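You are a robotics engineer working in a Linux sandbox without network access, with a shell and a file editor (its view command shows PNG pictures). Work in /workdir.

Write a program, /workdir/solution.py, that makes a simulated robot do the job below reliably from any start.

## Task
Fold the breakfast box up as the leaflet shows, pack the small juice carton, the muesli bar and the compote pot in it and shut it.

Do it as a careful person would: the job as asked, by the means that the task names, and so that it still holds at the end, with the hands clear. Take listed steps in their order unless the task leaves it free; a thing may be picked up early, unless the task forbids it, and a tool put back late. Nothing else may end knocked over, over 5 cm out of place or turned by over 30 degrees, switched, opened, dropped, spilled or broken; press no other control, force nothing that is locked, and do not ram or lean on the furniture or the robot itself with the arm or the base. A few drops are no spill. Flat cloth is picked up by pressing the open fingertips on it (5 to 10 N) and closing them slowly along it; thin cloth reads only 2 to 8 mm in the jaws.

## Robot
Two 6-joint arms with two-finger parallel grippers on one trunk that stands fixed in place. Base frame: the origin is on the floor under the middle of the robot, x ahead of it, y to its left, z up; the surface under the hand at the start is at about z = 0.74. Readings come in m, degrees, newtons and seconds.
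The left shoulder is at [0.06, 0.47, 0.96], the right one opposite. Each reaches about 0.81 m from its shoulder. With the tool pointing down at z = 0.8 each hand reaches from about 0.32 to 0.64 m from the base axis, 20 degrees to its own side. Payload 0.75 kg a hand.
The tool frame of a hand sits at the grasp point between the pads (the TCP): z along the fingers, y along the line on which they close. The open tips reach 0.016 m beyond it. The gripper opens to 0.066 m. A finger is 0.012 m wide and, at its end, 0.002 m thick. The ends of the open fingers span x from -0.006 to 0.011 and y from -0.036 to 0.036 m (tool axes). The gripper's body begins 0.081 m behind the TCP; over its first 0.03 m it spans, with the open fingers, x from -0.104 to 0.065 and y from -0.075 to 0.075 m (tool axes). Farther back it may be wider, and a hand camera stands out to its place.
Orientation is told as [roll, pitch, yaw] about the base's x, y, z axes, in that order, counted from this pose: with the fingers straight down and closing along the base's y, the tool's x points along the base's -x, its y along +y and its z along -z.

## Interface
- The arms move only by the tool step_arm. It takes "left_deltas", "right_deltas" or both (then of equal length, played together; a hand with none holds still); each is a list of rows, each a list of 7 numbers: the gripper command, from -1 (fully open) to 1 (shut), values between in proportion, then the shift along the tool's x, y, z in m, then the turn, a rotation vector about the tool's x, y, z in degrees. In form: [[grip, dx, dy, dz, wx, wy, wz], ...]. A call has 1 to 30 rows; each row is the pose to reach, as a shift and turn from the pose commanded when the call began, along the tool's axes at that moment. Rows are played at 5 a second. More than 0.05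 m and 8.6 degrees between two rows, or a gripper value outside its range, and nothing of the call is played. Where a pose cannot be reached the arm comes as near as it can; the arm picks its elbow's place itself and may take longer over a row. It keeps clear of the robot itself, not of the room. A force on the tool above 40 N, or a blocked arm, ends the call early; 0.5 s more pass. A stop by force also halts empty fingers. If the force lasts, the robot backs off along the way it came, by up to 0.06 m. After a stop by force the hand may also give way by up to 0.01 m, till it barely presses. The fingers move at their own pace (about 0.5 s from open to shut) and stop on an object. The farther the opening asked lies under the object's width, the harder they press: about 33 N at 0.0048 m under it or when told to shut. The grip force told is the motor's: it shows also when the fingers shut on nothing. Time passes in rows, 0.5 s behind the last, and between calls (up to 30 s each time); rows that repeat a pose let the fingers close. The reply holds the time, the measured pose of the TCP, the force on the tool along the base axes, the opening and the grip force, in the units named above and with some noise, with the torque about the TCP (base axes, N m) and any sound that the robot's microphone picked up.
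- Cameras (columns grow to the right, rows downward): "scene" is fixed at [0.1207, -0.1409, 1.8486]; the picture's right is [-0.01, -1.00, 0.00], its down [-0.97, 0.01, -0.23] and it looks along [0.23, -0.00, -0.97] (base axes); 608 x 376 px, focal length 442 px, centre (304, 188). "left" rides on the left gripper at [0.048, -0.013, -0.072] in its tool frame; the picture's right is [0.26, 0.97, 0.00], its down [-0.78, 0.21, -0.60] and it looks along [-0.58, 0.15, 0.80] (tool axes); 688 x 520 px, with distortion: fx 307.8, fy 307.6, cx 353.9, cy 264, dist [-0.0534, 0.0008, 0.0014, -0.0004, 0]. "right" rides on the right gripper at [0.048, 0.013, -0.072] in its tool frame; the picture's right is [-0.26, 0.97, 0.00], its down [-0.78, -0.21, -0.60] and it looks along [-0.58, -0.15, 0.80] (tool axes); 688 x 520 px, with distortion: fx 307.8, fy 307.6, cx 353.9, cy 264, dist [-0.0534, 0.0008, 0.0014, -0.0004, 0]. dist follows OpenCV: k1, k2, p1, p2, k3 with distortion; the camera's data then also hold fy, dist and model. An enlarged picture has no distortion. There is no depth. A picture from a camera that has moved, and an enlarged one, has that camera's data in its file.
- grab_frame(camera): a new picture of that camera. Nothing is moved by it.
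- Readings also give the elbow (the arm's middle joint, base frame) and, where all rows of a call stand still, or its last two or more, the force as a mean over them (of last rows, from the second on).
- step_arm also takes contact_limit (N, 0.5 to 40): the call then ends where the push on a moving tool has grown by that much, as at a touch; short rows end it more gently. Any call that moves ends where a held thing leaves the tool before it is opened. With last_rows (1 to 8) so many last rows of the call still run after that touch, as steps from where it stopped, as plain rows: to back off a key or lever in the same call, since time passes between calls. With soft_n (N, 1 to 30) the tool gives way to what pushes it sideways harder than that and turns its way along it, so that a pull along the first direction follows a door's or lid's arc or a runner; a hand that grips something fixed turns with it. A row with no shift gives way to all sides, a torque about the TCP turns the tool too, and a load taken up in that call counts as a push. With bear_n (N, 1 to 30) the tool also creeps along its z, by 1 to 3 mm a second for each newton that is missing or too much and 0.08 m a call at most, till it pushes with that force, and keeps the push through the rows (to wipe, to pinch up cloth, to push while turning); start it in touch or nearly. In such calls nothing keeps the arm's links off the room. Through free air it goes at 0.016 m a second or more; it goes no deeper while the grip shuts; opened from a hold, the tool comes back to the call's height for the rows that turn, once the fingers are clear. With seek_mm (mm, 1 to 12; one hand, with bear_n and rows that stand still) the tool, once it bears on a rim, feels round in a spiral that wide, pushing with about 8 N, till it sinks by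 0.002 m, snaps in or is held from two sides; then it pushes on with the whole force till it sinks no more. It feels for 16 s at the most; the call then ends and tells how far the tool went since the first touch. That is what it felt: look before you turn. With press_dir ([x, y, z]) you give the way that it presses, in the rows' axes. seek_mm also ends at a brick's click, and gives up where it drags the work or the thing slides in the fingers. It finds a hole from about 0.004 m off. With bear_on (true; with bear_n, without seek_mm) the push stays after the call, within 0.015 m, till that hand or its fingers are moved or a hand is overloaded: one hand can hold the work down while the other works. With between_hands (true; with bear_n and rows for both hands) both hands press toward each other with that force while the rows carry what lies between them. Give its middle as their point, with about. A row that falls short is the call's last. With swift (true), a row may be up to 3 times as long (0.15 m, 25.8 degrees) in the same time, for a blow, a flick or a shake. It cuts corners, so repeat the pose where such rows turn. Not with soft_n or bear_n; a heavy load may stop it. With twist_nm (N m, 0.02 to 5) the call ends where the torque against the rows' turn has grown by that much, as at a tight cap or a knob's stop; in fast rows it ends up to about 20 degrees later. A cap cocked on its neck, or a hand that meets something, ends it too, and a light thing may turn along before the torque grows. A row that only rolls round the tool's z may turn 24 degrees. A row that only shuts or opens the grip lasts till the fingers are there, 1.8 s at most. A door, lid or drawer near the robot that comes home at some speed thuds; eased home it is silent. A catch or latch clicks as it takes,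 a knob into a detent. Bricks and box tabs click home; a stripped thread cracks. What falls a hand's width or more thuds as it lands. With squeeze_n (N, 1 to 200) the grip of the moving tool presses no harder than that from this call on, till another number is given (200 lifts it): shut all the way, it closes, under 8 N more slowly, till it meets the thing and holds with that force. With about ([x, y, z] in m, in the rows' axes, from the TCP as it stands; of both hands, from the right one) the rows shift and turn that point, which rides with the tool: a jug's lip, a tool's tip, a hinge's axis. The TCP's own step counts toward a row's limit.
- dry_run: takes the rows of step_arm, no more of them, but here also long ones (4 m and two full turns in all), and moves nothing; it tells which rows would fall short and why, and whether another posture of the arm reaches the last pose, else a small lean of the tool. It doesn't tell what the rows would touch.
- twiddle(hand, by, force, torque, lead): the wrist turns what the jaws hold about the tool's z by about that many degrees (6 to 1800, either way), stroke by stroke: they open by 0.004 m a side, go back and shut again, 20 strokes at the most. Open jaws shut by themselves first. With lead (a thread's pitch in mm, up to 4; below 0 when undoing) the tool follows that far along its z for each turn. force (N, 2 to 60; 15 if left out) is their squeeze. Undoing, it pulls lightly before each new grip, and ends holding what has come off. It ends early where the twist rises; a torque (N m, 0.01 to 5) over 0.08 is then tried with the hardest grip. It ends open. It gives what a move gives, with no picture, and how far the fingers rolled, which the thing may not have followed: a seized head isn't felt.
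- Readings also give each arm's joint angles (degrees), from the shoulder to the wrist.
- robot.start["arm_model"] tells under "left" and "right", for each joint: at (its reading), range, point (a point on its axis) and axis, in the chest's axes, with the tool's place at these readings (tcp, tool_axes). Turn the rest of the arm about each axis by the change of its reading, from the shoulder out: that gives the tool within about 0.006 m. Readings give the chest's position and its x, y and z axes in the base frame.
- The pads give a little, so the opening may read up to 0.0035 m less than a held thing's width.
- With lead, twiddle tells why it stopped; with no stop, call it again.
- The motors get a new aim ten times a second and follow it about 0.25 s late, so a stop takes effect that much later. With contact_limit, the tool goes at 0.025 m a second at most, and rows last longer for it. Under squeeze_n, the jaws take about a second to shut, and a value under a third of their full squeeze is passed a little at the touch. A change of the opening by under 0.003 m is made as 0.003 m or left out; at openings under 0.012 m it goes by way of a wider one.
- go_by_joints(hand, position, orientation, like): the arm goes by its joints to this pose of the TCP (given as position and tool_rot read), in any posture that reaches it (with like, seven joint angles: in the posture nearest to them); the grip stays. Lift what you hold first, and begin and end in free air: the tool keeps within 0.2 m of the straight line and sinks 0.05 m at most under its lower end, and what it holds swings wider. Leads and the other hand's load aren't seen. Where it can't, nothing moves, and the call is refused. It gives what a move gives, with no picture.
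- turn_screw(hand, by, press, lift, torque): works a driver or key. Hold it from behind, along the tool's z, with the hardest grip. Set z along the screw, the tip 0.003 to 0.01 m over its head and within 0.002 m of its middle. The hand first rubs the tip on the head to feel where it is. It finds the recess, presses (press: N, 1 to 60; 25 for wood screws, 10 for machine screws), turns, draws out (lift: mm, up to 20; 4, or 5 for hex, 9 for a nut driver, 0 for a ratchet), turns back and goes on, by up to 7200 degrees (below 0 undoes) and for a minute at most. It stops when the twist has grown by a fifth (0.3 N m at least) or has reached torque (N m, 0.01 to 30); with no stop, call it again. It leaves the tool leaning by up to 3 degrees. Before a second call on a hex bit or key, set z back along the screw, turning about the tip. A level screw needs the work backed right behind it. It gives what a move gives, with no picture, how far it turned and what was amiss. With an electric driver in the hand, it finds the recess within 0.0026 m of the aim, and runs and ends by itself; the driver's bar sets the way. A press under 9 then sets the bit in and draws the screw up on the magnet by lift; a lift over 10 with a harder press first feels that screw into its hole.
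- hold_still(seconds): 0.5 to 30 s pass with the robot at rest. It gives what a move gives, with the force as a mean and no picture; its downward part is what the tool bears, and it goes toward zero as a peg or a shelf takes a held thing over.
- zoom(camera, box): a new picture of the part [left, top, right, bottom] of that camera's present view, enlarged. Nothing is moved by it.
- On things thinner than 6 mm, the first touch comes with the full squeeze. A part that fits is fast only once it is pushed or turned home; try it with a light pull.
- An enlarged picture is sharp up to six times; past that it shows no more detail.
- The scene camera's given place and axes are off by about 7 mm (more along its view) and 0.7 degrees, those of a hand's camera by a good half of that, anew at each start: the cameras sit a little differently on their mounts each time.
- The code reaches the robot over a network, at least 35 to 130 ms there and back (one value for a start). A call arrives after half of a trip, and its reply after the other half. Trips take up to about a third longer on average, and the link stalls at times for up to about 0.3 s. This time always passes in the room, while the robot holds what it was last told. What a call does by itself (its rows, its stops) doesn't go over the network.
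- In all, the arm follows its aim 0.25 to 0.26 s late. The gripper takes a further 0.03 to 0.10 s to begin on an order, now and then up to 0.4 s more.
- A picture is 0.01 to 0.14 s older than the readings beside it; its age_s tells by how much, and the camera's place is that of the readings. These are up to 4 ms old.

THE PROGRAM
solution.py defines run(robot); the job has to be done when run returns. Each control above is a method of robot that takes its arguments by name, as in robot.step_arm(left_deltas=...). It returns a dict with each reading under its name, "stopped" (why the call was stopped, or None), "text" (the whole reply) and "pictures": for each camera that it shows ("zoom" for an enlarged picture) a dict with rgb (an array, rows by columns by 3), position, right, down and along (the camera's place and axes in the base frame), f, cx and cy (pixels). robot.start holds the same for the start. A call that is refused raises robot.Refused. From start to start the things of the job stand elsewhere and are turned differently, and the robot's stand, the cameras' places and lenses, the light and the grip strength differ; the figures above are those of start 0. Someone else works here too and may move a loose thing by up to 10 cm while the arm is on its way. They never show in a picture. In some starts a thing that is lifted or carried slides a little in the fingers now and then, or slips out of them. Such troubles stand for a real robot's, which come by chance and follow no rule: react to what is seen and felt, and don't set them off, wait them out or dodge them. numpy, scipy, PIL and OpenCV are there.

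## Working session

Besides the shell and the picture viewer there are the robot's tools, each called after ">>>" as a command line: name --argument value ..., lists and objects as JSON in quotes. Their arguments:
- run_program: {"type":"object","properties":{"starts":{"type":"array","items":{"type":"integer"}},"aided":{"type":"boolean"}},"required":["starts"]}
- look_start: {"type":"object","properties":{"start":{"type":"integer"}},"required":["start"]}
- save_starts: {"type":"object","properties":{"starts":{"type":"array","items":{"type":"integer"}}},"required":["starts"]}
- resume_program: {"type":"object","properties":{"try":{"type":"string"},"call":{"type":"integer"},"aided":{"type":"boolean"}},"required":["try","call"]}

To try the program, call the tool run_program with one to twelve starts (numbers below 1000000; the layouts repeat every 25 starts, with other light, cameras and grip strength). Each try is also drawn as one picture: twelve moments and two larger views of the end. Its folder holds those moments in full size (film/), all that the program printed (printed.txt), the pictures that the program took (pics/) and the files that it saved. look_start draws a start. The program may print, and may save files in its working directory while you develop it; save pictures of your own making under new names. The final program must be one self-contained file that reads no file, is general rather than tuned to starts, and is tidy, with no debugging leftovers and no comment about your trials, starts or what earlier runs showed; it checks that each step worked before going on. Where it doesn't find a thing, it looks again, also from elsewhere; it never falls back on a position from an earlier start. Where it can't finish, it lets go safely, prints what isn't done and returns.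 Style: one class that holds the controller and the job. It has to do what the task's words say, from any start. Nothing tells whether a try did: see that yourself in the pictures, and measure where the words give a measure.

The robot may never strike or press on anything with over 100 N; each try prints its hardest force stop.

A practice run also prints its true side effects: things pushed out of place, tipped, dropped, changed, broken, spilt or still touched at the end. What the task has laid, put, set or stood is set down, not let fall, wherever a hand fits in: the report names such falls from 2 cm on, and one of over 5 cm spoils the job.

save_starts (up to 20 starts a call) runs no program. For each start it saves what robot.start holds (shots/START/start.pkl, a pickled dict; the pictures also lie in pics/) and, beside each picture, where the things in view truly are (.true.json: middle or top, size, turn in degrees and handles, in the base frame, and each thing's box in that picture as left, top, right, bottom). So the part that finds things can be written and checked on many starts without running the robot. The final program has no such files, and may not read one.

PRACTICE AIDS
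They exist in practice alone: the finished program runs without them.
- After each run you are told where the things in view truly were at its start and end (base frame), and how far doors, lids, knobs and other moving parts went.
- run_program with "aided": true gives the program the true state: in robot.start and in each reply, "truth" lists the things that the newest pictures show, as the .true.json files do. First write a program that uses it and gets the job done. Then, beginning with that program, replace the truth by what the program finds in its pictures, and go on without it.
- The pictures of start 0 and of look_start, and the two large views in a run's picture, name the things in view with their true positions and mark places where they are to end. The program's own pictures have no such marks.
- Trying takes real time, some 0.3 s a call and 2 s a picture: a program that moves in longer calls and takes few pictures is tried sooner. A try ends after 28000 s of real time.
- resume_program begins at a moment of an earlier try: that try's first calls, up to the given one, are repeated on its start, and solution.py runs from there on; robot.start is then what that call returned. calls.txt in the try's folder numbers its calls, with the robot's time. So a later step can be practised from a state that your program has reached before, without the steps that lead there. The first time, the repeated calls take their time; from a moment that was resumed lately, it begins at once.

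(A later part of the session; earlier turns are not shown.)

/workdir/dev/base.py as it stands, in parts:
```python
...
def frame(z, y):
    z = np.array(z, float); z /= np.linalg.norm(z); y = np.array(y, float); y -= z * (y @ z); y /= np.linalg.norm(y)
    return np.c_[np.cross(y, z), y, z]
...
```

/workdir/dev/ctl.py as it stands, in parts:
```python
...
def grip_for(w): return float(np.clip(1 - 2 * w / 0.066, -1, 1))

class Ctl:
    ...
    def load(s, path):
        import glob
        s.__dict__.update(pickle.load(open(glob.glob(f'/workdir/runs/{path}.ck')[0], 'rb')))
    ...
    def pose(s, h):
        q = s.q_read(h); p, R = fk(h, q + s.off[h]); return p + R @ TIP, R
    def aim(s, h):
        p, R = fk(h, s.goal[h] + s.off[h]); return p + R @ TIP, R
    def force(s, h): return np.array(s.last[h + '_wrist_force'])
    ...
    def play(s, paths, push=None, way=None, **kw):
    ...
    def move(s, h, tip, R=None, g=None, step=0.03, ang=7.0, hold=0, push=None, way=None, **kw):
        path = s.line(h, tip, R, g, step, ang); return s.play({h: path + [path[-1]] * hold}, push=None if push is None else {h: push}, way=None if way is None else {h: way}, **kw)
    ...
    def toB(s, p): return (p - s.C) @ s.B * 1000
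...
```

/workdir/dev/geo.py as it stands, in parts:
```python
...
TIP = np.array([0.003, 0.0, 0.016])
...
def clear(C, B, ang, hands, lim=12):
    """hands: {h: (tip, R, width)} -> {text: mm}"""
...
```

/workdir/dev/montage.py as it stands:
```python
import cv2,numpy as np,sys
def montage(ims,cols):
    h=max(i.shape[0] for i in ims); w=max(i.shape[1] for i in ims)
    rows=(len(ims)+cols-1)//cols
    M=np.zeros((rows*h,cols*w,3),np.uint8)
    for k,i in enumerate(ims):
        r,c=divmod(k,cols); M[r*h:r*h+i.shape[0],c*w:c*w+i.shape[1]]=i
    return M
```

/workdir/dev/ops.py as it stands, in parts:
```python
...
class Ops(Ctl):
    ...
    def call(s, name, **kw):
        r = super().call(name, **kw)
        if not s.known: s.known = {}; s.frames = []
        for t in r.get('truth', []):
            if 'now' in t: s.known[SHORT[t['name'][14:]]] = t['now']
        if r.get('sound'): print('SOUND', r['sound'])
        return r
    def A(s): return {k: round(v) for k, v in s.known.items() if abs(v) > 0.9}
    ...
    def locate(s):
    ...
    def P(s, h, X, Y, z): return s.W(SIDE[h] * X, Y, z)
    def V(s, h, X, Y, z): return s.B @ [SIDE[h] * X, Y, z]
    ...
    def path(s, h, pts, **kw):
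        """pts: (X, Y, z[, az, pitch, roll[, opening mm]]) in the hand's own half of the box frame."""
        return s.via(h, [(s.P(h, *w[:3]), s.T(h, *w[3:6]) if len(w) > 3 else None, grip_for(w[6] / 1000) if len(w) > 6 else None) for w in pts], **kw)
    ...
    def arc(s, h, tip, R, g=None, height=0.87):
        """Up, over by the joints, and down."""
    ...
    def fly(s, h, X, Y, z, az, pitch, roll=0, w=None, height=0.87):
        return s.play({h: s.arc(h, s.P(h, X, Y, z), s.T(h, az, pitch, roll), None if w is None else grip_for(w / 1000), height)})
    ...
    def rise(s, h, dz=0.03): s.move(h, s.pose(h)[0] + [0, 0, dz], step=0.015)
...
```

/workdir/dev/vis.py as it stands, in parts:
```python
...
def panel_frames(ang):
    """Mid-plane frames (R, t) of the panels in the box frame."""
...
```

```bash
cd /workdir; cat dev/vis.py; cat dev/show.py
```

```text
import cv2
from base import *
from scipy.ndimage import gaussian_filter1d

T = 0.0016
def _mirror(poly): return [(-x, y) for x, y in poly[::-1]]
def _panels():
    ear = [(103.5, 61), (154.5, 61.3), (158.3, 65), (158.3, 99.5), (133, 113.5), (103.5, 115.5)]
    wing = [(98, 119.3), (106, 120.5), (114, 124.5), (122.5, 131), (131, 140.5), (139, 152.5), (147.5, 167.5), (147.5, 209.3), (98, 227)]
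    tuck = [(93.6, 231.1), (93.6, 262), (91.9, 270.6), (87.2, 277.8), (80, 282.5), (71.6, 284.2)]
    rect = lambda a, b, c, d: [(a, c), (b, c), (b, d), (a, d)]
    P = {'floor': (None, None, None, rect(-105.7, 105.7, -58.5, 58.5)),
         'front': ('floor', (0, -58.5), (-1, 0), rect(-104, 104, -117.3, -58.5)),
         'back': ('floor', (0, 58.5), (1, 0), rect(-104, 104, 58.5, 116.5)),
         'lid': ('back', (0, 116.5), (1, 0), rect(-98, 98, 116.5, 231.1)),
         'tuck': ('lid', (0, 231.1), (1, 0), tuck + _mirror(tuck))}
    for s, k in ((1, 'R'), (-1, 'L')):
        m = (lambda p: p) if s > 0 else _mirror
        P[k + 'fear'] = ('front', (s * 103.5, 0), (0, -s), m([(x, -y) for x, y in ear[::-1]]))
        P[k + 'bear'] = ('back', (s * 103.5, 0), (0, -s), m(ear))
        P[k + 'wing'] = ('lid', (s * 98, 0), (0, -s), m(wing))
        P[k + 'out'] = ('floor', (s * 105.7, 0), (0, -s), m(rect(105.7, 163.7, -59.7, 59.7)))
        P[k + 'top'] = (k + 'out', (s * 163.7, 0), (0, -s), m(rect(163.7, 168.6, -56.8, 56.8)))
        P[k + 'in'] = (k + 'top', (s * 168.6, 0), (0, -s), m([(168.6, -56.6), (226, -54.2), (226, 54.2), (168.6, 56.6)]))
    return {n: (p, None if h is None else np.r_[h, 0] / 1000, None if a is None else np.r_[a, 0.0], np.c_[poly, np.zeros(len(poly))] / 1000) for n, (p, h, a, poly) in P.items()}
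PANELS = _panels()
NAMES = list(PANELS)
def panel_frames(ang):
    """Mid-plane frames (R, t) of the panels in the box frame."""
    F = {'floor': (np.eye(3), np.array([0, 0, T / 2]))}
    for n in NAMES[1:]:
        par, h, a, _ = PANELS[n]; Rp, tp = F[par]
        R = Rx(ang.get(n, 0) * a[0]) if a[0] else Ry(ang.get(n, 0) * a[1])
        F[n] = (Rp @ R, tp + Rp @ (h - R @ h))
    return F

def flat_edges(step=0.005):
    """Points on the flat blank's top outline and slots, with normals from light to dark."""
    right = [(11, -117.3), (103.5, -117.3), None, (104.5, -115.5), (133, -113.5), (158.3, -99.5), (158.3, -65), None,
             (168.6, -56.6), (226, -54.2), (226, -44), None, (226, -18), (226, 18), None, (226, 44), (226, 54.2), (168.6, 56.6), None,
             (158.3, 65), (158.3, 99.5), (133, 113.5), (112, 115), None,
             (106, 120.5), (114, 124.5), (122.5, 131), (131, 140.5), (139, 152.5), (147.5, 167.5), (147.5, 209.3), (98, 227), None,
             (93.6, 232), (93.6, 262), (91.9, 270.6), (87.2, 277.8), (80, 282.5), (71.6, 284.2), (0, 284.2), None]
    for a, b in ((18.8, 43.3), (-43.3, -18.8)):
        right += [(100, a), (100, b), (103.7, b), (103.7, a), (100, a), None]
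    right += [(108, -61), (154, -61.3), None, (163, -59.7), (112, -59.7), None, (112, 59.7), (163, 59.7), None, (154, 61.3), (108, 61), None][:0]
    P, N = [], []
    for a, b in zip(right[:-1], right[1:]):
        if a is None or b is None: continue
        a, b = np.array(a) / 1000, np.array(b) / 1000; L = np.linalg.norm(b - a); n = max(1, int(round(L / step))); d = (b - a) / L
        for k in range(n):
            p = a + (b - a) * (k + 0.5) / n
            for s in (1, -1):
                P.append([s * p[0], p[1], T]); N.append([s * d[1], -d[0], 0])
    return np.array(P), np.array(N)
FLAT_P, FLAT_N = flat_edges()

class View:
    def __init__(s, pic):
        s.pic = pic; s.pos = np.array(pic['position'], float)
        U, _, V = np.linalg.svd(np.array([pic['right'], pic['down'], pic['along']], float).T); s.R = U @ V
        s.rgb = pic['rgb']; s.H, s.W = s.rgb.shape[:2]
        s.gray = np.log(cv2.GaussianBlur(s.rgb.astype(np.float32).mean(2), (0, 0), 0.7) + 8)
    def pix(s, q):
        c = s.pic; z = np.maximum(q[..., 2], 1e-3); x, y = q[..., 0] / z, q[..., 1] / z
        if c.get('dist') is not None:
            k1, k2, p1, p2, k3 = c['dist']; r = np.minimum(x * x + y * y, 4); k = 1 + k1 * r + k2 * r * r + k3 * r ** 3
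            x, y = x * k + 2 * p1 * x * y + p2 * (r + 2 * x * x), y * k + p1 * (r + 2 * y * y) + 2 * p2 * x * y
        return np.stack([c['f'] * x + c['cx'] - 0.5, c.get('fy', c['f']) * y + c['cy'] - 0.5], -1)
    def inside(s, uv, m=3): return (uv[..., 0] > m) & (uv[..., 0] < s.W - 1 - m) & (uv[..., 1] > m) & (uv[..., 1] < s.H - 1 - m)
    def sample(s, uv, img=None):
        uv = uv.astype(np.float32)
        return cv2.remap(s.gray if img is None else img, uv[..., 0], uv[..., 1], cv2.INTER_LINEAR, borderMode=cv2.BORDER_REPLICATE)

def finger_hulls(width):
    """Convex pieces of the fingers in the tool frame."""
    out = []
    for s in (1, -1):
        rings = [(0.016, -0.003, 0.0085, 0.001), (-0.038, -0.029, 0.0175, 0.024), (-0.05, -0.035, 0.029, 0.025), (-0.076, -0.028, 0.024, 0.025)]
        for a, b in ((0, 1), (1, 3)):
            out.append(np.array([[x, s * (width / 2 + y), z] for z, x0, x1, th in rings[a:b + 1] for x in (x0, x1) for y in (0, th)]))
    return out
def finger_mask(v, Rc, pc, width, grow=7):
    """Rc, pc: camera in the tool frame."""
    m = np.zeros((v.H, v.W), np.uint8)
    for hull in finger_hulls(width):
        t = np.linspace(0, 1, 6)[:, None, None, None]
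        q = ((hull[:, None] * t + hull[None] * (1 - t)).reshape(-1, 3) - pc) @ Rc
        q = q[q[:, 2] > 0.01]
        if len(q) > 2: cv2.fillConvexPoly(m, cv2.convexHull(np.clip(v.pix(q), -3000, 3000).astype(np.int32)), 1)
    return cv2.dilate(m, np.ones((2 * grow + 1, 2 * grow + 1), np.uint8))

def fit_flat(v, Rb, tb, mask=None, radii=(40, 24, 12, 6, 3, 3), prior=(0.03, 0.1)):
    """Refines the box pose (Rb, tb) in the camera frame."""
    R0, t0 = Rb.copy(), tb.copy()
    for rad in radii:
        q = FLAT_P @ Rb.T + tb; uv = v.pix(q)
        tang = v.pix(q + 1e-4 * np.cross([0, 0, 1], FLAT_N) @ Rb.T) - uv; out = v.pix(q + 1e-4 * FLAT_N @ Rb.T) - uv
        n = np.c_[tang[:, 1], -tang[:, 0]]; n /= np.linalg.norm(n, axis=1, keepdims=True) + 1e-12; n *= np.sign((n * out).sum(1))[:, None]
        ok = (q[:, 2] > 0.02) & v.inside(uv)
        if ok.sum() < 12: return None
        q, uv, n = q[ok], uv[ok], n[ok]
        k = np.arange(-rad - 1, rad + 1.01, 0.5); S = uv[:, None] + k[None, :, None] * n[:, None]
        t = np.c_[-n[:, 1], n[:, 0]][:, None]
        prof = np.exp((v.sample(S) + v.sample(S + t) + v.sample(S - t)) / 3)
        g = -np.gradient(prof, axis=1) * 2 / np.median(prof.max(1))
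        bad = ~v.inside(S, 1)
        if mask is not None: bad |= v.sample(S, mask) > 0
        g[bad] = 0
        sc = np.minimum(g, 0.06 + 0.1 * g) * np.exp(-0.5 * (k / rad) ** 2); sc[:, [0, -1]] = -1
        sc[:, 1:-1][(g[:, 1:-1] < g[:, :-2]) | (g[:, 1:-1] < g[:, 2:])] = -1
        j = np.clip(sc.argmax(1), 1, len(k) - 2); i = np.arange(len(j))
        a, b, c = g[i, j - 1], g[i, j], g[i, j + 1]
        d = k[j] + 0.25 * np.clip((a - c) / np.minimum(a - 2 * b + c, -1e-9), -1, 1)
        good = (sc[i, j] > 0.015) & ~bad[i, len(k) // 2]; seen = (~bad[i, len(k) // 2]).sum()
        if good.sum() < 12: return None
        q, uv, n, d = q[good], uv[good], n[good], d[good]
        c0 = q.mean(0); J = []
        for e in np.eye(3): J.append(((v.pix(q + 1e-5 * e) - uv) * n).sum(1) / 1e-5)
        for e in np.eye(3): J.append(((v.pix(q + 1e-5 * np.cross(e, q - c0)) - uv) * n).sum(1) / 1e-5)
        J = np.array(J).T; x = np.zeros(6)
        Pi = np.diag([1 / prior[0] ** 2] * 3 + [1 / prior[1] ** 2] * 3)
        x0 = np.r_[(R0 @ Rb.T @ (c0 - tb) + t0) - c0, np.radians(logR(R0 @ Rb.T))]
        for sg in np.geomspace(rad, max(rad / 8, 0.5), 8):
            w = 1 / (1 + ((d - J @ x) / sg) ** 2) ** 2 / sg ** 2 / 4
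            H = J.T @ (J * w[:, None]); x = np.linalg.solve(H + Pi, J.T @ (w * d) + Pi @ x0)
        dR = rv(np.degrees(x[3:])); Rb = dR @ Rb; tb = dR @ (tb - c0) + c0 + x[:3]
    r = d - J @ x
    return dict(R=Rb, t=tb, n=int((np.abs(r) < 1.2).sum()), seen=int(seen), rms=float(np.sqrt(np.mean(r[np.abs(r) < 1.2] ** 2))), H=H, c0=c0, uv=uv + n * d[:, None], r=r)
def draw_flat(v, f, mask=None):
    im = (255 * (v.rgb[:, :, ::-1] / 255.) ** 0.6).astype(np.uint8).copy()
    if mask is not None: im[mask > 0, 0] = 160
    if f:
        q = FLAT_P @ f['R'].T + f['t']
        for u in v.pix(q[q[:, 2] > 0.02]): cv2.circle(im, tuple(np.clip(u, -99, 999).round().astype(int)), 1, (0, 0, 255), -1)
        for u in f['uv'][np.abs(f['r']) < 1.2]: cv2.circle(im, tuple(u.round().astype(int)), 1, (0, 255, 0), -1)
        cv2.putText(im, f"{f['n']}/{f['seen']} {f['rms']:.2f}", (5, 20), 0, 0.6, (0, 255, 255), 2)
    return im
#!/usr/bin/env python3
# usage: show.py run pattern [cols] [scale] [gamma] [first] [last] -> dev/a.png
import sys,glob,os; sys.path.insert(0,'/workdir/dev')
from montage import *
run=sorted(glob.glob(f'/workdir/runs/*{sys.argv[1]}*'))[-1] if sys.argv[1]!='last' else sorted(glob.glob('/workdir/runs/*'),key=lambda p:int(os.path.basename(p).split('_')[0]))[-1]
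pat=sys.argv[2]; cols=int(sys.argv[3]) if len(sys.argv)>3 else 3; sc=float(sys.argv[4]) if len(sys.argv)>4 else 1; g=float(sys.argv[5]) if len(sys.argv)>5 else 0.7
fs=[]
for p in pat.split(','): fs+=glob.glob(f'{run}/pics/*{p}*.png')
fs=sorted(set(f for f in fs if not os.path.basename(f).startswith('000')),key=lambda p:int(os.path.basename(p).split('_')[0]))
a=int(sys.argv[6]) if len(sys.argv)>6 else 0; z=int(sys.argv[7]) if len(sys.argv)>7 else None
fs=fs[a:z]; ims=[]
for f in fs:
    i=cv2.imread(f); i=(255*(i/255.)**g).astype(np.uint8); i=cv2.resize(i,None,fx=sc,fy=sc,interpolation=cv2.INTER_AREA)
    cv2.putText(i,os.path.basename(f)[:-4],(3,14),0,0.5,(0,255,255),1); ims.append(i)
cv2.imwrite('/workdir/dev/a.png',montage(ims,cols)); print(run,len(ims))
```

View /workdir/start0/pics/000_scene.png

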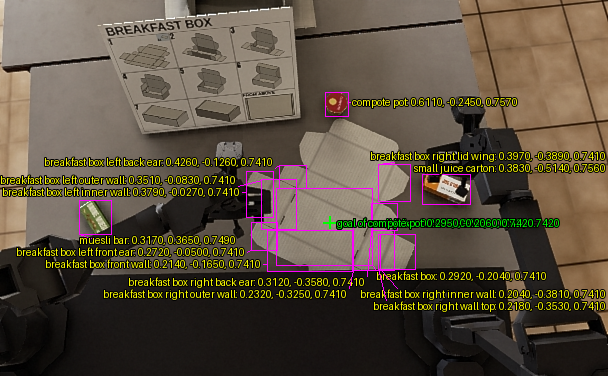

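```bash
cd /workdir; cat runs/025_start14/printed.txt | head -60; ls runs/025_start14; python3 -c "
import json
d=json.load(open('shots/14/pics/000_scene.true.json'))
print(json.dumps(d)[:5000])"
```

```text
box [  0.293    0.0132 -87.7775] tilt 0 {}
in 2.5 [156.3  81.8   1.2] 7.7/8.2 5:-9.1,12.1/0.0
in 2.5 [156.2  81.    1. ] 7.1/7.7 -5:-0.1,8.2/8.8 -10:-0.1,8.5/9.1 -15:0.1,8.2/8.7 -20:-3.3,10.4/0.2
in 5 [156.4  81.7   1.1] 6.4/7.1 5:-1.0,10.5/11.3 10:-0.6,10.1/10.8 15:-1.0,10.6/11.3 20:-1.9,14.8/15.9 25:-3.4,19.3/20.7 30:-5.0,23.2/25.4
in 5 [155.5  80.3   1. ] 9.2/15.3 -5:-1.6,9.9/16.1 -10:-2.1,10.2/16.4 -15:-2.7,11.3/17.3 -20:-5.5,10.7/20.2 -25:-8.8,11.1/22.5 -30:-10.0,14.1/24.7
in 9 [155.7  81.    1.1] 8.0/14.5 5:-2.5,12.5/19.3 10:-2.1,12.0/18.9 15:-1.5,11.6/18.4 20:-2.5,15.7/23.0 25:-4.1,19.7/27.6 30:-6.1,23.9/32.4
in 9 [155.   81.1   1.1] 10.5/19.5 -5:-4.4,12.8/21.8 -10:-11.6,15.0/32.1 -15:-17.1,14.4/36.4 -20:-17.8,13.7/34.4 -25:-16.8,14.0/32.0 -30:-17.2,15.7/31.6
out 2.5 [159.4  81.7   0.9] 9.8/21.0 5:-2.7,11.4/22.3 10:-1.4,10.9/21.3 15:-0.4,11.0/20.8 20:0.2,12.2/21.2 25:1.2,12.3/20.6 30:2.4,11.6/19.2
out 2.5 [159.2  82.4   0.8] 9.7/20.5 -5:-4.2,10.4/17.6 -10:-4.9,10.5/14.7 -15:-5.2,10.9/14.7 -20:-4.5,11.0/14.3 -25:-5.0,11.8/14.3 -30:-4.7,13.0/14.3
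out 5 [159.   81.9   0.9] 11.4/22.4 5:-3.6,13.3/24.2 10:-2.4,12.5/22.7 15:-1.4,12.9/22.7 20:-0.2,12.6/21.6 25:0.9,12.6/20.7 30:1.8,12.5/19.7
out 5 [158.3  80.4   0.8] 9.6/19.8 -5:-4.4,11.5/21.9 -10:-5.2,11.9/22.5 -15:-6.1,11.7/22.4 -20:-6.9,12.2/22.7 -25:-7.4,12.4/21.6 -30:-7.5,12.8/20.1
out 9 [158.2  81.    0.7] 11.8/22.1 5:-3.3,13.3/23.6 10:-2.0,12.4/22.1 15:-0.9,12.3/21.5 20:0.3,11.7/20.2 25:1.3,11.1/18.8 30:2.1,11.3/18.3
out 9 [158.3  80.8   0.9] 11.2/21.3 -5:-4.6,11.5/21.7 -10:-5.4,12.3/22.6 -15:-6.9,13.4/23.9 -20:-8.1,14.2/24.6 -25:-9.1,15.2/25.5 -30:-9.9,15.3/25.4
calls.txt
film
film.png
pics
printed.txt
solution.py
{"time_s": 0.0, "things": [{"name": "breakfast box", "centre": [0.292, 0.058, 0.741], "size": [0.211, 0.117, 0.002], "yaw": -88.0, "tilt": 0, "foot_top_z": [0.74, 0.742], "box": [232, 189, 305, 248]}, {"name": "small juice carton", "centre": [0.486, -0.257, 0.756], "size": [0.105, 0.047, 0.033], "yaw": 114.0, "tilt": 0, "foot_top_z": [0.74, 0.773], "box": [369, 262, 418, 307]}, {"name": "breakfast box inside", "top": [0.296, 0.058, 0.742], "size": [0.172, 0.091], "yaw": -88.0}, {"name": "muesli bar", "centre": [0.459, 0.269, 0.749], "size": [0.1, 0.04, 0.018], "yaw": 77.0, "tilt": 0, "foot_top_z": [0.74, 0.758], "box": [295, 127, 303, 155]}, {"name": "compote pot", "centre": [0.666, -0.156, 0.757], "size": [0.058, 0.058, 0.035], "yaw": 39.0, "tilt": 0, "foot_top_z": [0.74, 0.775], "box": [423, 211, 447, 236]}, {"name": "breakfast box right outer wall", "centre": [0.297, -0.077, 0.741], "moves": "turns", "axis": [-1.0, -0.03, 0.0], "pivot": [0.296, -0.048, 0.741], "now": 0.0, "shut_open": [90.0, 0.0], "box": [283, 238, 316, 270]}, {"name": "breakfast box right wall top", "centre": [0.298, -0.108, 0.741], "moves": "turns", "axis": [-1.0, -0.03, 0.0], "pivot":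 [0.298, -0.106, 0.741], "now": 0.0, "shut_open": [90.0, 0.0], "box": [284, 257, 316, 272]}, {"name": "breakfast box left outer wall", "centre": [0.288, 0.193, 0.741], "moves": "turns", "axis": [1.0, 0.03, 0.0], "pivot": [0.289, 0.163, 0.741], "now": 0.0, "shut_open": [90.0, 0.0], "box": [223, 171, 250, 195]}, {"name": "breakfast box right inner wall", "centre": [0.299, -0.139, 0.741], "handles": [[0.3, -0.16, 0.741]], "moves": "turns", "axis": [-1.0, -0.03, 0.0], "pivot": [0.298, -0.111, 0.741], "now": 0.0, "shut_open": [90.0, 0.0], "box": [284, 258, 326, 295]}, {"name": "breakfast box right front ear", "centre": [0.211, -0.074, 0.741], "handles": [[0.215, -0.095, 0.741]], "moves": "turns", "axis": [-1.0, -0.03, 0.0], "pivot": [0.208, -0.048, 0.741], "now": -0.0, "shut_open": [90.0, 0.0]}, {"name": "breakfast box left back ear", "centre": [0.374, 0.19, 0.741], "handles": [[0.369, 0.21, 0.741]], "moves": "turns", "axis": [1.0, 0.03, 0.0], "pivot": [0.377, 0.164, 0.741], "now": 0.0, "shut_open": [90.0, 0.0]}, {"name": "breakfast box left wall top", "centre": [0.287, 0.224, 0.741], "moves": "turns", "axis": [1.0, 0.03, 0.0], "pivot": [0.287, 0.221, 0.741], "now": 0.0, "shut_open": [90.0, 0.0], "box": [224, 169, 251, 180]}, {"name": "breakfast box left inner wall", "centre": [0.286, 0.255, 0.741], "handles": [[0.285, 0.276, 0.741]], "moves": "turns", "axis": [1.0, 0.03, 0.0], "pivot": [0.287, 0.226, 0.741], "now": 0.0, "shut_open": [90.0, 0.0], "box": [218, 157, 252, 179]}, {"name": "breakfast box right back ear", "centre": [0.383, -0.069, 0.741], "handles": [[0.379, -0.089, 0.741]], "moves": "turns", "axis": [-1.0, -0.03, 0.0], "pivot": [0.384, -0.043, 0.741], "now": 0.0, "shut_open": [90.0, 0.0], "box": [306, 229, 329, 253]}, {"name": "breakfast box left front ear", "centre":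 [0.202, 0.184, 0.741], "handles": [[0.205, 0.205, 0.741]], "moves": "turns", "axis": [1.0, 0.03, 0.0], "pivot": [0.201, 0.158, 0.741], "now": -0.0, "shut_open": [90.0, 0.0], "box": [211, 183, 231, 202]}, {"name": "breakfast box back wall", "centre": [0.38, 0.061, 0.741], "moves": "turns", "axis": [0.03, -1.0, 0.0], "pivot": [0.351, 0.06, 0.741], "now": -0.0, "shut_open": [90.0, 0.0], "box": [281, 188, 325, 238]}]}
```

```bash
cd /workdir; cat > solution.py <<'EOF'
import sys; sys.path.insert(0,'/workdir/dev')
from ops import *
def pry(s,h,edge,n,L,name,top,lean=2.5,F=10,sq=None,w1=0.057):
    """edge: point on the edge (world), n: outward"""
    ax=np.cross(n,Z); y=n
    cands=[frame(-Z,k*n) for k in (1,-1)]
    Rv=min(cands,key=lambda R: abs(ik(h,edge+[0,0,0.02],R)[5]))
    R0=rv(-lean*ax)@Rv; mid=edge-n*0.029
    s.play({h:s.arc(h,mid+Z*0.012,R0,-1,height=0.78)})
    s.move(h,mid+Z*0.006); s.move(h,mid+Z*0.0015,push=-F*Z,way=-Z); p0=s.toB(s.pose(h)[0]); f0=s.force(h)
    g=1 if sq else grip_for(w1)
    s.move(h,mid+Z*0.0015,g=g,hold=5 if sq else 2,push=-F*Z,way=-Z,squeeze_n=sq or 200); w=s.last[h+'_width']; gf=s.last[h+'_grasp_force']
    p,R=s.pose(h); e=n@Rv; Bt=p-R@e*(w/2+0.001); out=[]
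    for th in np.arange(6,top+1,6):
        Q=rv(th*ax); s.move(h,Bt+Q@(p-Bt),Q@R0,push=-F*Z)
        out.append(f"{sum(s.known.get(k,0) for k in name):.0f}/{s.last[h+'_width']*1000:.0f}/{s.last[h+'_grasp_force']:.0f}")
    s.move(h,s.aim(h)[0],g=-1,hold=1); s.rise(h,0.03)
    print(name[0],'lean',lean,'F',F,'sq',sq,p0.round(1),f0[2],'w',w,gf,*out,'->',s.A())
def run(robot):
    s=Ops(robot); s.load('022*/A')
    for h,k in (('right','R'),('left','L')):
        for X,Y,name in ((158.3,82,[k+'bear']),(226,0,[k+'out',k+'top',k+'in'])):
            s.locate(); s.fly(h,X-29,Y,40,0,90,-90,66); s.call('grab_frame',camera=h)
            for lean,F,sq in ((2,10,None),(2,12,4),(4,12,None),(0.5,10,None)):
                pry(s,h,s.P(h,X,Y,0),s.V(h,1,0,0),55,name,12,lean,F,sq)
            pry(s,h,s.P(h,X,Y,0),s.V(h,1,0,0),55,name,42,2,12,4 if h=='left' else None)
        s.fly(h,300,0,150,0,90,-90)
    s.locate()
EOF
```

```text
(no output)
```

>>> resume_program --try "022_start14" --call 67 --aided true

```text
start 14: the program crashed; ended at 164 s after 50 calls; force stops 0; side effects: takeaway right back ear is still touched; picture: runs/026_start14/film.png
truly, at the start (base frame, m): breakfast box middle [0.292, 0.058, 0.741], turned -88.0 degrees; small juice carton middle [0.486, -0.257, 0.756], turned 114.0 degrees; breakfast box inside top [0.296, 0.058, 0.742], turned -88.0 degrees; muesli bar middle [0.459, 0.269, 0.749], turned 77.0 degrees; compote pot middle [0.666, -0.156, 0.757], turned 39.0 degrees; breakfast box right outer wall middle [0.297, -0.077, 0.741], turned to 0.0 degrees (shut 90.0, open 0.0); breakfast box right wall top middle [0.298, -0.108, 0.741], turned to 0.0 degrees (shut 90.0, open 0.0); breakfast box left outer wall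 middle [0.288, 0.193, 0.741], turned to 0.0 degrees (shut 90.0, open 0.0); breakfast box right inner wall middle [0.299, -0.139, 0.741], turned to 0.0 degrees (shut 90.0, open 0.0); breakfast box right front ear middle [0.211, -0.074, 0.741], turned to -0.0 degrees (shut 90.0, open 0.0); breakfast box left back ear middle [0.374, 0.19, 0.741], turned to 0.0 degrees (shut 90.0, open 0.0); breakfast box left wall top middle [0.287, 0.224, 0.741], turned to 0.0 degrees (shut 90.0, open 0.0); breakfast box left inner wall middle [0.286, 0.255, 0.741], turned to 0.0 degrees (shut 90.0, open 0.0); breakfast box right back ear middle [0.383, -0.069, 0.741], turned to 0.0 degrees (shut 90.0, open 0.0); breakfast box left front ear middle [0.202, 0.184, 0.741], turned to -0.0 degrees (shut 90.0, open 0.0); breakfast box back wall middle [0.38, 0.061, 0.741], turned to -0.0 degrees (shut 90.0, open 0.0)
truly, at the end (base frame, m): breakfast box middle [0.299, 0.02, 0.741], turned -89.0 degrees; small juice carton middle [0.299, -0.452, 0.756], turned 0.0 degrees; breakfast box inside top [0.303, 0.02, 0.742], turned -89.0 degrees; muesli bar middle [0.332, 0.45, 0.749], turned 180.0 degrees; compote pot middle [0.442, -0.453, 0.757], turned 19.0 degrees; breakfast box right back ear middle [0.387, -0.108, 0.741], turned to 0.0 degrees (shut 90.0, open 0.0); breakfast box right outer wall middle [0.301, -0.115, 0.741], turned to 0.0 degrees (shut 90.0, open 0.0); breakfast box right wall top middle [0.301, -0.146, 0.741], turned to -0.0 degrees (shut 90.0, open 0.0); breakfast box back wall middle [0.386, 0.022, 0.741], turned to 0.0 degrees (shut 90.0, open 0.0); breakfast box right lid wing middle [0.476, -0.096, 0.741], turned to 0.1 degrees (shut 90.0, open 0.0); breakfast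 box left outer wall middle [0.297, 0.155, 0.741], turned to -0.0 degrees (shut 90.0, open 0.0); breakfast box right inner wall middle [0.302, -0.177, 0.741], turned to -0.0 degrees (shut 90.0, open 0.0); breakfast box front wall middle [0.211, 0.019, 0.741], turned to 0.2 degrees (shut 90.0, open 0.0); breakfast box left back ear middle [0.383, 0.151, 0.741], turned to 0.1 degrees (shut 90.0, open 0.0); breakfast box left wall top middle [0.296, 0.187, 0.741], turned to -0.0 degrees (shut 90.0, open 0.0); breakfast box left front ear middle [0.211, 0.148, 0.741], turned to 0.1 degrees (shut 90.0, open 0.0)
truly, parts that move: breakfast box right outer wall turns from 90 (shut) to 0 (open) degrees: 0 at the start, 0 to 0 on the way, 0 at the end; breakfast box right wall top turns from 90 (shut) to 0 (open) degrees: 0 at the start, 0 to 0 on the way, -0 at the end; breakfast box left outer wall turns from 90 (shut) to 0 (open) degrees: 0 at the start, 0 to 0 on the way, -0 at the end; breakfast box right inner wall turns from 90 (shut) to 0 (open) degrees: 0 at the start, 0 to 0 on the way, -0 at the end; breakfast box right front ear turns from 90 (shut) to 0 (open) degrees: -0 at the start, -0 to 0.1 on the way, 0.1 at the end; breakfast box left back ear turns from 90 (shut) to 0 (open) degrees: 0 at the start, 0 to 0.1 on the way, 0.1 at the end; breakfast box left wall top turns from 90 (shut) to 0 (open) degrees: 0 at the start, 0 to 0 on the way, -0 at the end; breakfast box left inner wall turns from 90 (shut) to 0 (open) degrees: 0 at the start, 0 to 0 on the way, -0 at the end
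box [  0.2932   0.0137 -87.9731] tilt 0 {}
Rbear lean 2 F 10 sq None [129.6  81.3   2.3] 22.5 w 0.0585 4.8 1/57/0 1/56/0 -> {'Rbear': 1}
Rbear lean 2 F 12 sq 4 [130.9  81.6   2.2] 23.3 w 0.0634 2.6 1/47/1 1/31/0 -> {'Rbear': 1}
Rbear lean 4 F 12 sq None [130.5  81.3   3.4] 24.5 w 0.0575 2.4 0/57/0 0/57/0 -> {}
Rbear lean 0.5 F 10 sq None [129.6  82.    2.2] 21.7 w 0.0568 0.1 0/57/0 0/56/0 -> {}
Traceback (most recent call last):
  File "solution.py", line 26, in run
    pry(s,h,s.P(h,X,Y,0),s.V(h,1,0,0),55,name,42,2,12,4 if h=='left' else None)
    ~~~^^^^^^^^^^^^^^^^^^^^^^^^^^^^^^^^^^^^^^^^^^^^^^^^^^^^^^^^^^^^^^^^^^^^^^^^
  File "solution.py", line 15, in pry
    Q=rv(th*ax); s.move(h,Bt+Q@(p-Bt),Q@R0,push=-F*Z)
                 ~~~~~~^^^^^^^^^^^^^^^^^^^^^^^^^^^^^^
  File "/workdir/dev/ctl.py", line 113, in move
    path = s.line(h, tip, R, g, step, ang); return s.play({h: path + [path[-1]] * hold}, push=None if push is None else {h: push}, way=None if way is None else {h: way}, **kw)
                                                   ~~~~~~^^^^^^^^^^^^^^^^^^^^^^^^^^^^^^^^^^^^^^^^^^^^^^^^^^^^^^^^^^^^^^^^^^^^^^^^^^^^^^^^^^^^^^^^^^^^^^^^^^^^^^^^^^^^^^^^^^^^^^
  File "/workdir/dev/ctl.py", line 66, in play
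    q1 = s.solve(h, tip, R, q); dq = q1 - (q if k or np.abs(qm - q).max() > 1.5 else qm)
  File "/workdir/dev/ctl.py", line 49, in solve
    if (q < QLIM[:, 0]).any() or (q > QLIM[:, 1]).any(): raise RuntimeError(f'{h} joint limit {q}')
                                                         ^^^^^^^^^^^^^^^^^^^^^^^^^^^^^^^^^^^^^^^^^^
RuntimeError: right joint limit [ 57.7709  70.2855  35.1665 -24.1164 108.6899  52.5262]
```

```bash
cd /workdir; cat > solution.py <<'EOF'
import sys; sys.path.insert(0,'/workdir/dev')
from ops import *
def pry(s,h,edge,n,L,name,top,lean=2.5,F=10,sq=None,w1=0.050,pic=False):
    ax=np.cross(n,Z); y=n
    cands=[frame(-Z,k*n) for k in (1,-1)]
    Rv=min(cands,key=lambda R: abs(ik(h,edge+[0,0,0.02],R)[5]))
    R0=rv(-lean*ax)@Rv; mid=edge-n*0.029
    s.play({h:s.arc(h,mid+Z*0.012,R0,-1,height=0.76)})
    s.move(h,mid+Z*0.006); s.move(h,mid+Z*0.0022,push=-F*Z,way=-Z); p0=s.toB(s.pose(h)[0]); f0=s.force(h)
    g=1 if sq else grip_for(w1)
    s.move(h,mid+Z*0.0022,g=g,hold=5 if sq else 2,push=-F*Z,way=-Z,squeeze_n=sq or 200); w=s.last[h+'_width']; gf=s.last[h+'_grasp_force']
    p,R=s.pose(h); e=n@Rv; Bt=p-R@e*(w/2+0.001); out=[]
    for th in top:
        Q=rv(th*ax); s.move(h,Bt+Q@(p-Bt),Q@R0,push=-F*Z); pp,RR=s.pose(h); ww=s.last[h+'_width']
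        out.append(f"[{sum(s.known.get(k,0) for k in name):.1f} w{ww*1000:.0f} g{s.last[h+'_grasp_force']:.0f} zA{s.toB(pp+RR@e*ww/2)[2]:.1f} zB{s.toB(pp-RR@e*ww/2)[2]:.1f} F{s.force(h)[2]:.0f}]")
    if pic: s.call('grab_frame',camera=h)
    s.move(h,s.aim(h)[0],g=-1,hold=1); s.rise(h,0.02)
    print(name[0],'lean',lean,'F',F,'sq',sq,p0.round(1),f0[2],'w',w,gf,*out,'->',s.A())
def run(robot):
    s=Ops(robot); s.load('022*/A')
    for h,k in (('right','R'),):
        for X,Y,name in ((158.3,82,[k+'bear']),(226,0,[k+'out',k+'top',k+'in'])):
            s.fly(h,X-29,Y,40,0,90,-90,66)
            for lean,F,sq in ((2,15,None),(2,20,7),(2,20,10),(4,20,10),(3,25,None)):
                s.locate(); s.call('grab_frame',camera=h)
                pry(s,h,s.P(h,X,Y,0),s.V(h,1,0,0),55,name,(2,4,8,12),lean,F,sq,pic=lean==4)
        s.fly(h,300,0,150,0,90,-90)
EOF
```

```text
(no output)
```

>>> resume_program --try "022_start14" --call 67 --aided true

```text
start 14: the program ran to its end; ended at 260 s after 175 calls; force stops 4, the hardest at 60 N; side effects: none; picture: runs/027_start14/film.png
truly, at the start (base frame, m): breakfast box middle [0.292, 0.058, 0.741], turned -88.0 degrees; small juice carton middle [0.486, -0.257, 0.756], turned 114.0 degrees; breakfast box inside top [0.296, 0.058, 0.742], turned -88.0 degrees; muesli bar middle [0.459, 0.269, 0.749], turned 77.0 degrees; compote pot middle [0.666, -0.156, 0.757], turned 39.0 degrees; breakfast box right outer wall middle [0.297, -0.077, 0.741], turned to 0.0 degrees (shut 90.0, open 0.0); breakfast box right wall top middle [0.298, -0.108, 0.741], turned to 0.0 degrees (shut 90.0, open 0.0); breakfast box left outer wall middle [0.288, 0.193, 0.741], turned to 0.0 degrees (shut 90.0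, open 0.0); breakfast box right inner wall middle [0.299, -0.139, 0.741], turned to 0.0 degrees (shut 90.0, open 0.0); breakfast box right front ear middle [0.211, -0.074, 0.741], turned to -0.0 degrees (shut 90.0, open 0.0); breakfast box left back ear middle [0.374, 0.19, 0.741], turned to 0.0 degrees (shut 90.0, open 0.0); breakfast box left wall top middle [0.287, 0.224, 0.741], turned to 0.0 degrees (shut 90.0, open 0.0); breakfast box left inner wall middle [0.286, 0.255, 0.741], turned to 0.0 degrees (shut 90.0, open 0.0); breakfast box right back ear middle [0.383, -0.069, 0.741], turned to 0.0 degrees (shut 90.0, open 0.0); breakfast box left front ear middle [0.202, 0.184, 0.741], turned to -0.0 degrees (shut 90.0, open 0.0); breakfast box back wall middle [0.38, 0.061, 0.741], turned to -0.0 degrees (shut 90.0, open 0.0)
truly, at the end (base frame, m): breakfast box middle [0.304, 0.025, 0.741], turned -90.0 degrees; small juice carton middle [0.299, -0.452, 0.756], turned 0.0 degrees; breakfast box inside top [0.308, 0.025, 0.742], turned -90.0 degrees; muesli bar middle [0.332, 0.45, 0.749], turned 180.0 degrees; compote pot middle [0.442, -0.453, 0.757], turned 19.0 degrees; breakfast box back wall middle [0.391, 0.025, 0.741], turned to -0.0 degrees (shut 90.0, open 0.0); breakfast box left outer wall middle [0.303, 0.16, 0.741], turned to 0.0 degrees (shut 90.0, open 0.0); breakfast box front wall middle [0.216, 0.025, 0.741], turned to 0.1 degrees (shut 90.0, open 0.0); breakfast box left back ear middle [0.389, 0.155, 0.741], turned to 0.1 degrees (shut 90.0, open 0.0); breakfast box left wall top middle [0.303, 0.191, 0.741], turned to 0.0 degrees (shut 90.0, open 0.0); breakfast box left front ear middle [0.217, 0.154, 0.741], turned to 0.1 degrees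 (shut 90.0, open 0.0); breakfast box left inner wall middle [0.303, 0.222, 0.741], turned to 0.0 degrees (shut 90.0, open 0.0); breakfast box lid middle [0.478, 0.026, 0.741], turned to 0.0 degrees (shut 90.0, open 0.0); breakfast box right outer wall middle [0.304, -0.11, 0.741], turned to 0.0 degrees (shut 90.0, open 0.0); breakfast box right back ear middle [0.39, -0.104, 0.741], turned to 0.0 degrees (shut 90.0, open 0.0); breakfast box left lid wing middle [0.479, 0.145, 0.741], turned to 0.0 degrees (shut 90.0, open 0.0)
truly, parts that move: breakfast box right outer wall turns from 90 (shut) to 0 (open) degrees: 0 at the start, -0.1 to 0 on the way, 0 at the end; breakfast box right wall top turns from 90 (shut) to 0 (open) degrees: 0 at the start, -0.7 to 0 on the way, -0.2 at the end; breakfast box left outer wall turns from 90 (shut) to 0 (open) degrees: 0 at the start, 0 to 0 on the way, 0 at the end; breakfast box right inner wall turns from 90 (shut) to 0 (open) degrees: 0 at the start, 0 to 11 on the way, 0.2 at the end; breakfast box right front ear turns from 90 (shut) to 0 (open) degrees: -0 at the start, -0 to 0.1 on the way, 0.1 at the end; breakfast box left back ear turns from 90 (shut) to 0 (open) degrees: 0 at the start, 0 to 0.1 on the way, 0.1 at the end; breakfast box left wall top turns from 90 (shut) to 0 (open) degrees: 0 at the start, 0 to 0 on the way, 0 at the end; breakfast box left inner wall turns from 90 (shut) to 0 (open) degrees: 0 at the start, 0 to 0 on the way, 0 at the end
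  0.2952   0.0149 -87.7469] tilt 0 {}
Rbear lean 2 F 20 sq 10 [131.2  81.6   2.2] 31.9 w 0.061 8.4 [0.2 w57 g9 zA2.1 zB2.6 F27] [2.2 w57 g9 zA4.0 zB2.8 F28] [6.5 w57 g8 zA8.0 zB2.8 F27] [10.3 w57 g8 zA11.6 zB2.8 F27] -> {}
box [  0.2958   0.0139 -87.7087] tilt 0 {}
STOPPED stopped in row 1 (right hand): the force on the tool passed its limit at 45 N (the readings are from after the stop); the commanded pose is now the measured one
Rbear lean 4 F 20 sq 10 [130.   81.    3.5] 32.1 w 0.0546 0.1 [0.0 w44 g10 zA1.6 zB2.9 F16] [0.0 w44 g9 zA2.5 zB2.7 F20] [3.4 w43 g10 zA6.1 zB3.3 F22] [0.0 w22 g0 zA5.9 zB3.1 F15] -> {}
box [  0.3002   0.0297 -89.4484] tilt 0 {}
STOPPED stopped in row 1 (right hand): the force on the tool passed its limit at 41 N (the readings are from after the stop); the commanded pose is now the measured one
Rbear lean 3 F 25 sq None [131.   81.9   2.8] 1.9 w 0.0498 0.4 [0.0 w50 g1 zA1.5 zB2.6 F26] [0.0 w50 g0 zA3.2 zB2.9 F27] [0.0 w49 g0 zA6.1 zB2.7 F28] [0.0 w49 g0 zA9.5 zB2.8 F29] -> {}
box [  0.3022   0.037  -89.8502] tilt 0 {}
Rout lean 2 F 15 sq None [197.3  -0.1   1.9] 17.7 w 0.0538 12.7 [1.1 w54 g13 zA2.1 zB2.5 F15] [3.3 w54 g13 zA4.4 zB2.8 F15] [7.1 w54 g13 zA8.1 zB2.9 F14] [11.0 w54 g13 zA11.8 zB2.9 F17] -> {}
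box [  0.3036   0.039  -89.9015] tilt 0 {}
Rout lean 2 F 20 sq 7 [199.    0.4   2.2] 27.6 w 0.0566 8.1 [0.0 w51 g6 zA2.0 zB2.5 F17] [0.0 w38 g2 zA3.5 zB2.5 F16] [0.1 w29 g2 zA4.9 zB2.5 F14] [0.0 w14 g1 zA5.3 zB3.1 F12] -> {}
box [  0.2999   0.0188 -89.7456] tilt 0 {}
Rout lean 2 F 20 sq 10 [198.4   0.2   2. ] 27.1 w 0.0552 8.5 [0.8 w53 g9 zA2.2 zB2.5 F18] [2.4 w53 g9 zA3.9 zB2.7 F20] [6.3 w53 g9 zA7.5 zB2.8 F21] [10.1 w53 g9 zA11.6 zB3.2 F21] -> {}
box [  0.301    0.0199 -89.7278] tilt 0 {}
STOPPED stopped in row 1 (right hand): the force on the tool passed its limit at 47 N (the readings are from after the stop); the commanded pose is now the measured one
Rout lean 4 F 20 sq 10 [197.6   0.4   3.3] 26.0 w 0.0435 1.7 [0.0 w36 g10 zA1.5 zB2.7 F11] [0.0 w35 g9 zA2.5 zB2.6 F22] [0.0 w21 g1 zA4.1 zB2.7 F16] [0.1 w11 g2 zA4.4 zB3.1 F15] -> {}
box [  0.3026   0.0209 -89.8497] tilt 0 {}
STOPPED stopped in row 1 (right hand): the force on the tool passed its limit at 60 N (the readings are from after the stop); the commanded pose is now the measured one
Rout lean 3 F 25 sq None [198.6  -0.7   2.6] 39.8 w 0.0631 0.0 [0.1 w50 g0 zA1.7 zB2.5 F19] [0.1 w50 g0 zA3.5 zB2.6 F24] [0.1 w50 g0 zA6.7 zB2.6 F22] [0.1 w50 g0 zA10.4 zB2.8 F24] -> {}
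```

```bash
cd /workdir; head -6 runs/027_start14/printed.txt; python3 dev/show.py last right 4 0.5 0.7 2 10
```

```text
box [  0.2933   0.0137 -87.8402] tilt 0 {}
Rbear lean 2 F 15 sq None [129.5  81.2   2.4] 27.1 w 0.0554 15.9 [1.2 w55 g16 zA2.2 zB2.5 F25] [3.2 w55 g16 zA4.2 zB2.7 F23] [7.5 w55 g16 zA8.6 zB3.1 F24] [11.3 w55 g15 zA12.0 zB3.1 F25] -> {}
box [  0.295    0.0142 -87.6836] tilt 0 {}
Rbear lean 2 F 20 sq 7 [130.5  81.5   2.4] 33.5 w 0.0622 5.9 [0.8 w57 g9 zA2.5 zB2.7 F27] [2.5 w57 g9 zA4.1 zB2.7 F27] [6.5 w57 g8 zA7.9 zB2.8 F26] [10.7 w57 g8 zA11.9 zB3.1 F27] -> {}
box [  0.2952   0.0149 -87.7469] tilt 0 {}
Rbear lean 2 F 20 sq 10 [131.2  81.6   2.2] 31.9 w 0.061 8.4 [0.2 w57 g9 zA2.1 zB2.6 F27] [2.2 w57 g9 zA4.0 zB2.8 F28] [6.5 w57 g8 zA8.0 zB2.8 F27] [10.3 w57 g8 zA11.6 zB2.8 F27] -> {}
/workdir/runs/027_start14 8
```

View /workdir/dev/a.png

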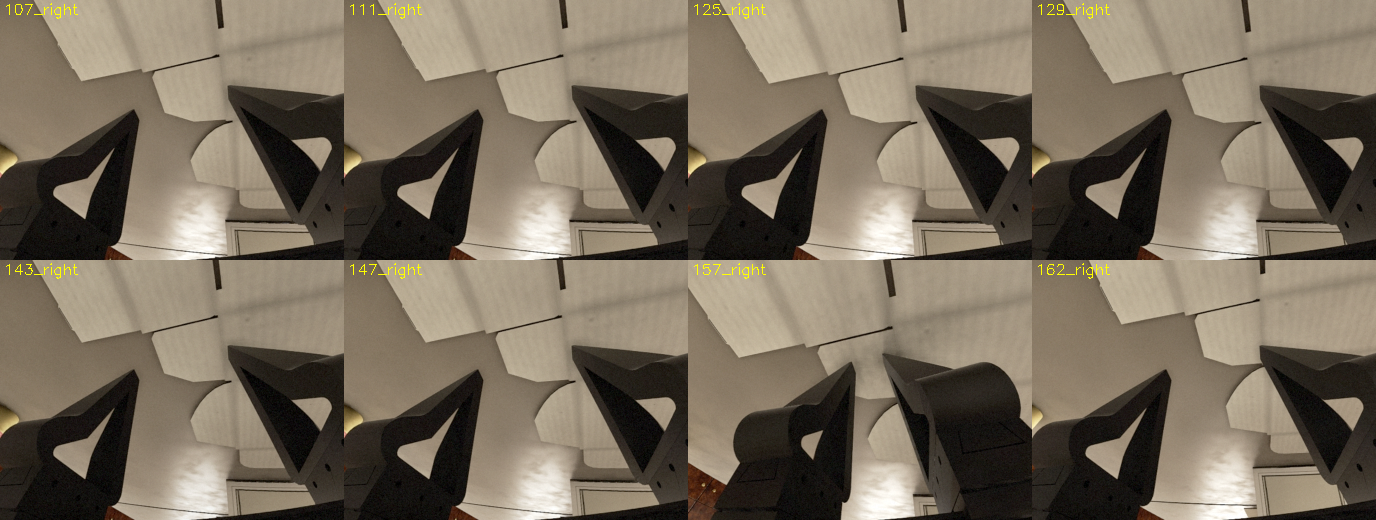

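```bash
cd /workdir
cat > dev/t1.py <<'EOF'
from ops import *
def on_panel(C,B,h,name,ang,X,Y,beta,flip=1,dz=0):
    """tool in the panel's plane; comes from outside (+X of own side) turned by beta toward +Y."""
    sd=SIDE[h]; Rp,tp=panel_frames(ang)[name]; b=np.radians(beta)
    d=np.array([sd*np.cos(b),np.sin(b),0]); x=flip*np.array([-sd*np.sin(b),np.cos(b),0]); z=-d
    R=np.c_[x,np.cross(z,x),z]
    return C+B@(Rp@np.array([sd*X,Y,dz])/1000+tp), B@Rp@R
if __name__=='__main__':
  B=Rz(-90); h='right'; fr=[]
  for wall,sy,xc in (('back',1,0.278),('front',-1,0.40)):
    for flip in (1,-1):
        print(wall,flip)
        for w,e,be,dx in ((0,45,10,0),(30,35,25,0),(60,15,40,0),(90,0,50,0),(120,0,55,1),(135,0,60,1),(145,0,65,1)):
            C=np.array([0.40 if dx else xc,0,0.74]); ear='Rbear' if sy>0 else 'Rfear'
            ang={wall:w,ear:e}
            if sy<0: ang['back']=70
            p,R=on_panel(C,B,h,ear,ang,118,sy*90,sy*be,flip*sy)
            c=clear(C,B,ang,{h:(p,R,0.002)},lim=8); c={k:v for k,v in c.items() if not(k.endswith(ear) and k[2]=='f')}
            q=ik(h,p-R@TIP,R); print(w,None if q is None else q.round(),c)
EOF
cd dev; python3 t1.py
```

```text
back 1
0 [ 31.  39. 108.  74.  46. 146.] {}
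30 [ 31.  36. 114.  84.  44. 112.] {}
60 [ 31.  35. 115.  81.  46.  81.] {'r.cam|Rwing': 0}
90 [ 37.  29. 121.  84.  31.  51.] {'r.f+|Rwing': 8, 'r.f+b|Rwing': 3, 'r.f-|Rwing': 8, 'r.f-b|Rwing': 3, 'r.cam|Rwing': -1}
120 [ 37.  34. 115. 135.  17. -14.] {'r.f+|Rwing': 3, 'r.f+b|Rwing': 0, 'r.f-|Rwing': 3, 'r.f-b|Rwing': 0, 'r.cam|Rwing': -1}
135 [  45.   36.  121. -171.   29.  -68.] {'r.f+|Rwing': 0, 'r.f+b|Rwing': 0, 'r.f-|Rwing': 0, 'r.f-b|Rwing': 0, 'r.rail|Rwing': 1, 'r.cam|Rwing': -1, 'r.body|Rwing': 6, 'right LIM [  45.   36.  121. -171.   29.  -68.]': -1000}
145 [  50.   39.  121. -153.   41.  -84.] {'r.f+|Rwing': 0, 'r.f+b|Rwing': 0, 'r.f-|Rwing': 0, 'r.f-b|Rwing': 0, 'r.rail|table': 0, 'r.rail|Rfear': 3, 'r.rail|Rwing': -1, 'r.cam|lid': 0, 'r.cam|Rwing': -1, 'r.body|Rwing': -1}
back -1
0 [ 31.  40. 106.  73.  46. -33.] {}
30 [ 31.  37. 113.  83.  44. -67.] {}
60 [ 31.  35. 114.  80.  46. -98.] {'r.f-|Rwing': 2, 'r.f-b|Rwing': -1, 'r.d405|Rwing': 2}
90 [  38.   28.  120.   83.   31. -127.] {'r.f+|Rwing': 0, 'r.f+b|Rwing': 0, 'r.f-|Rwing': 0, 'r.f-b|Rwing': 0, 'r.d405|lid': 4, 'r.d405|tuck': 6, 'r.d405|Rwing': 1, 'r.mount|Rwing': 4}
120 [ 38.  33. 115. 135.  16. 167.] {'r.f+|Rwing': 0, 'r.f+b|Rwing': 0, 'r.f-|Rwing': 0, 'r.f-b|Rwing': 0, 'r.rail|Rwing': 4, 'r.d405|lid': 1, 'r.d405|tuck': 1, 'r.d405|Rwing': 1, 'r.mount|Rwing': 1}
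135 [  45.   35.  120. -170.   28.  111.] {'r.f+|Rwing': 0, 'r.f+b|Rwing': 0, 'r.f-|Rwing': 0, 'r.f-b|Rwing': 0, 'r.rail|Rwing': -1, 'r.d405|lid': 1, 'r.d405|tuck': 1, 'r.d405|Rwing': 1, 'r.mount|Rwing': 1, 'r.body|Rwing': 1}
145 [  51.   39.  121. -151.   41.   95.] {'r.f+|back': 8, 'r.f+|Rwing': 0, 'r.f+b|Rwing': 0, 'r.f-|back': 8, 'r.f-|Rwing': 0, 'r.f-b|Rwing': 0, 'r.rail|table': 1, 'r.rail|Rfear': 3, 'r.rail|Rwing': -1, 'r.d405|lid': 1, 'r.d405|tuck': 1, 'r.d405|Rwing': 1, 'r.mount|Rwing': -1, 'r.body|Rwing': -1}
front 1
0 [ 44.  31. 131. 133.  32. -82.] {}
30 [ 39.  31. 129. 120.  36. -48.] {}
60 [ 39.  30. 130. 123.  35. -17.] {}
90 [ 37.  29. 120.  83.  31.  52.] {}
120 [30. 42. 96. 53. 61. 95.] {}
135 [ 29.  53.  80.  48.  79. 108.] {'r.rail|Rbear': 0}
145 [ 29.  62.  65.  47.  93. 117.] {'r.rail|table': 0, 'r.rail|Rbear': -1, 'r.cam|back': 7, 'r.cam|lid': 6, 'r.cam|Rbear': 8, 'r.cam|Rwing': -1}
front -1
0 [ 45.  31. 132. 135.  32.  97.] {'r.d405|plate': 7}
30 [ 40.  30. 130. 121.  36. 132.] {}
60 [ 40.  29. 130. 123.  35. 164.] {}
90 [  37.   29.  120.   82.   31. -126.] {}
120 [ 31.  42.  95.  53.  61. -84.] {}
135 [ 29.  53.  78.  49.  79. -71.] {'r.rail|Rbear': -1, 'r.d405|lid': 0, 'r.d405|Rwing': 0}
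145 [ 29.  62.  63.  47.  93. -62.] {'r.f+|front': 8, 'r.f-|front': 8, 'r.rail|table': 1, 'r.rail|Rbear': 0, 'r.d405|lid': -1, 'r.d405|Rwing': -1, 'r.mount|Rwing': -1, 'r.body|Rwing': 5}
```

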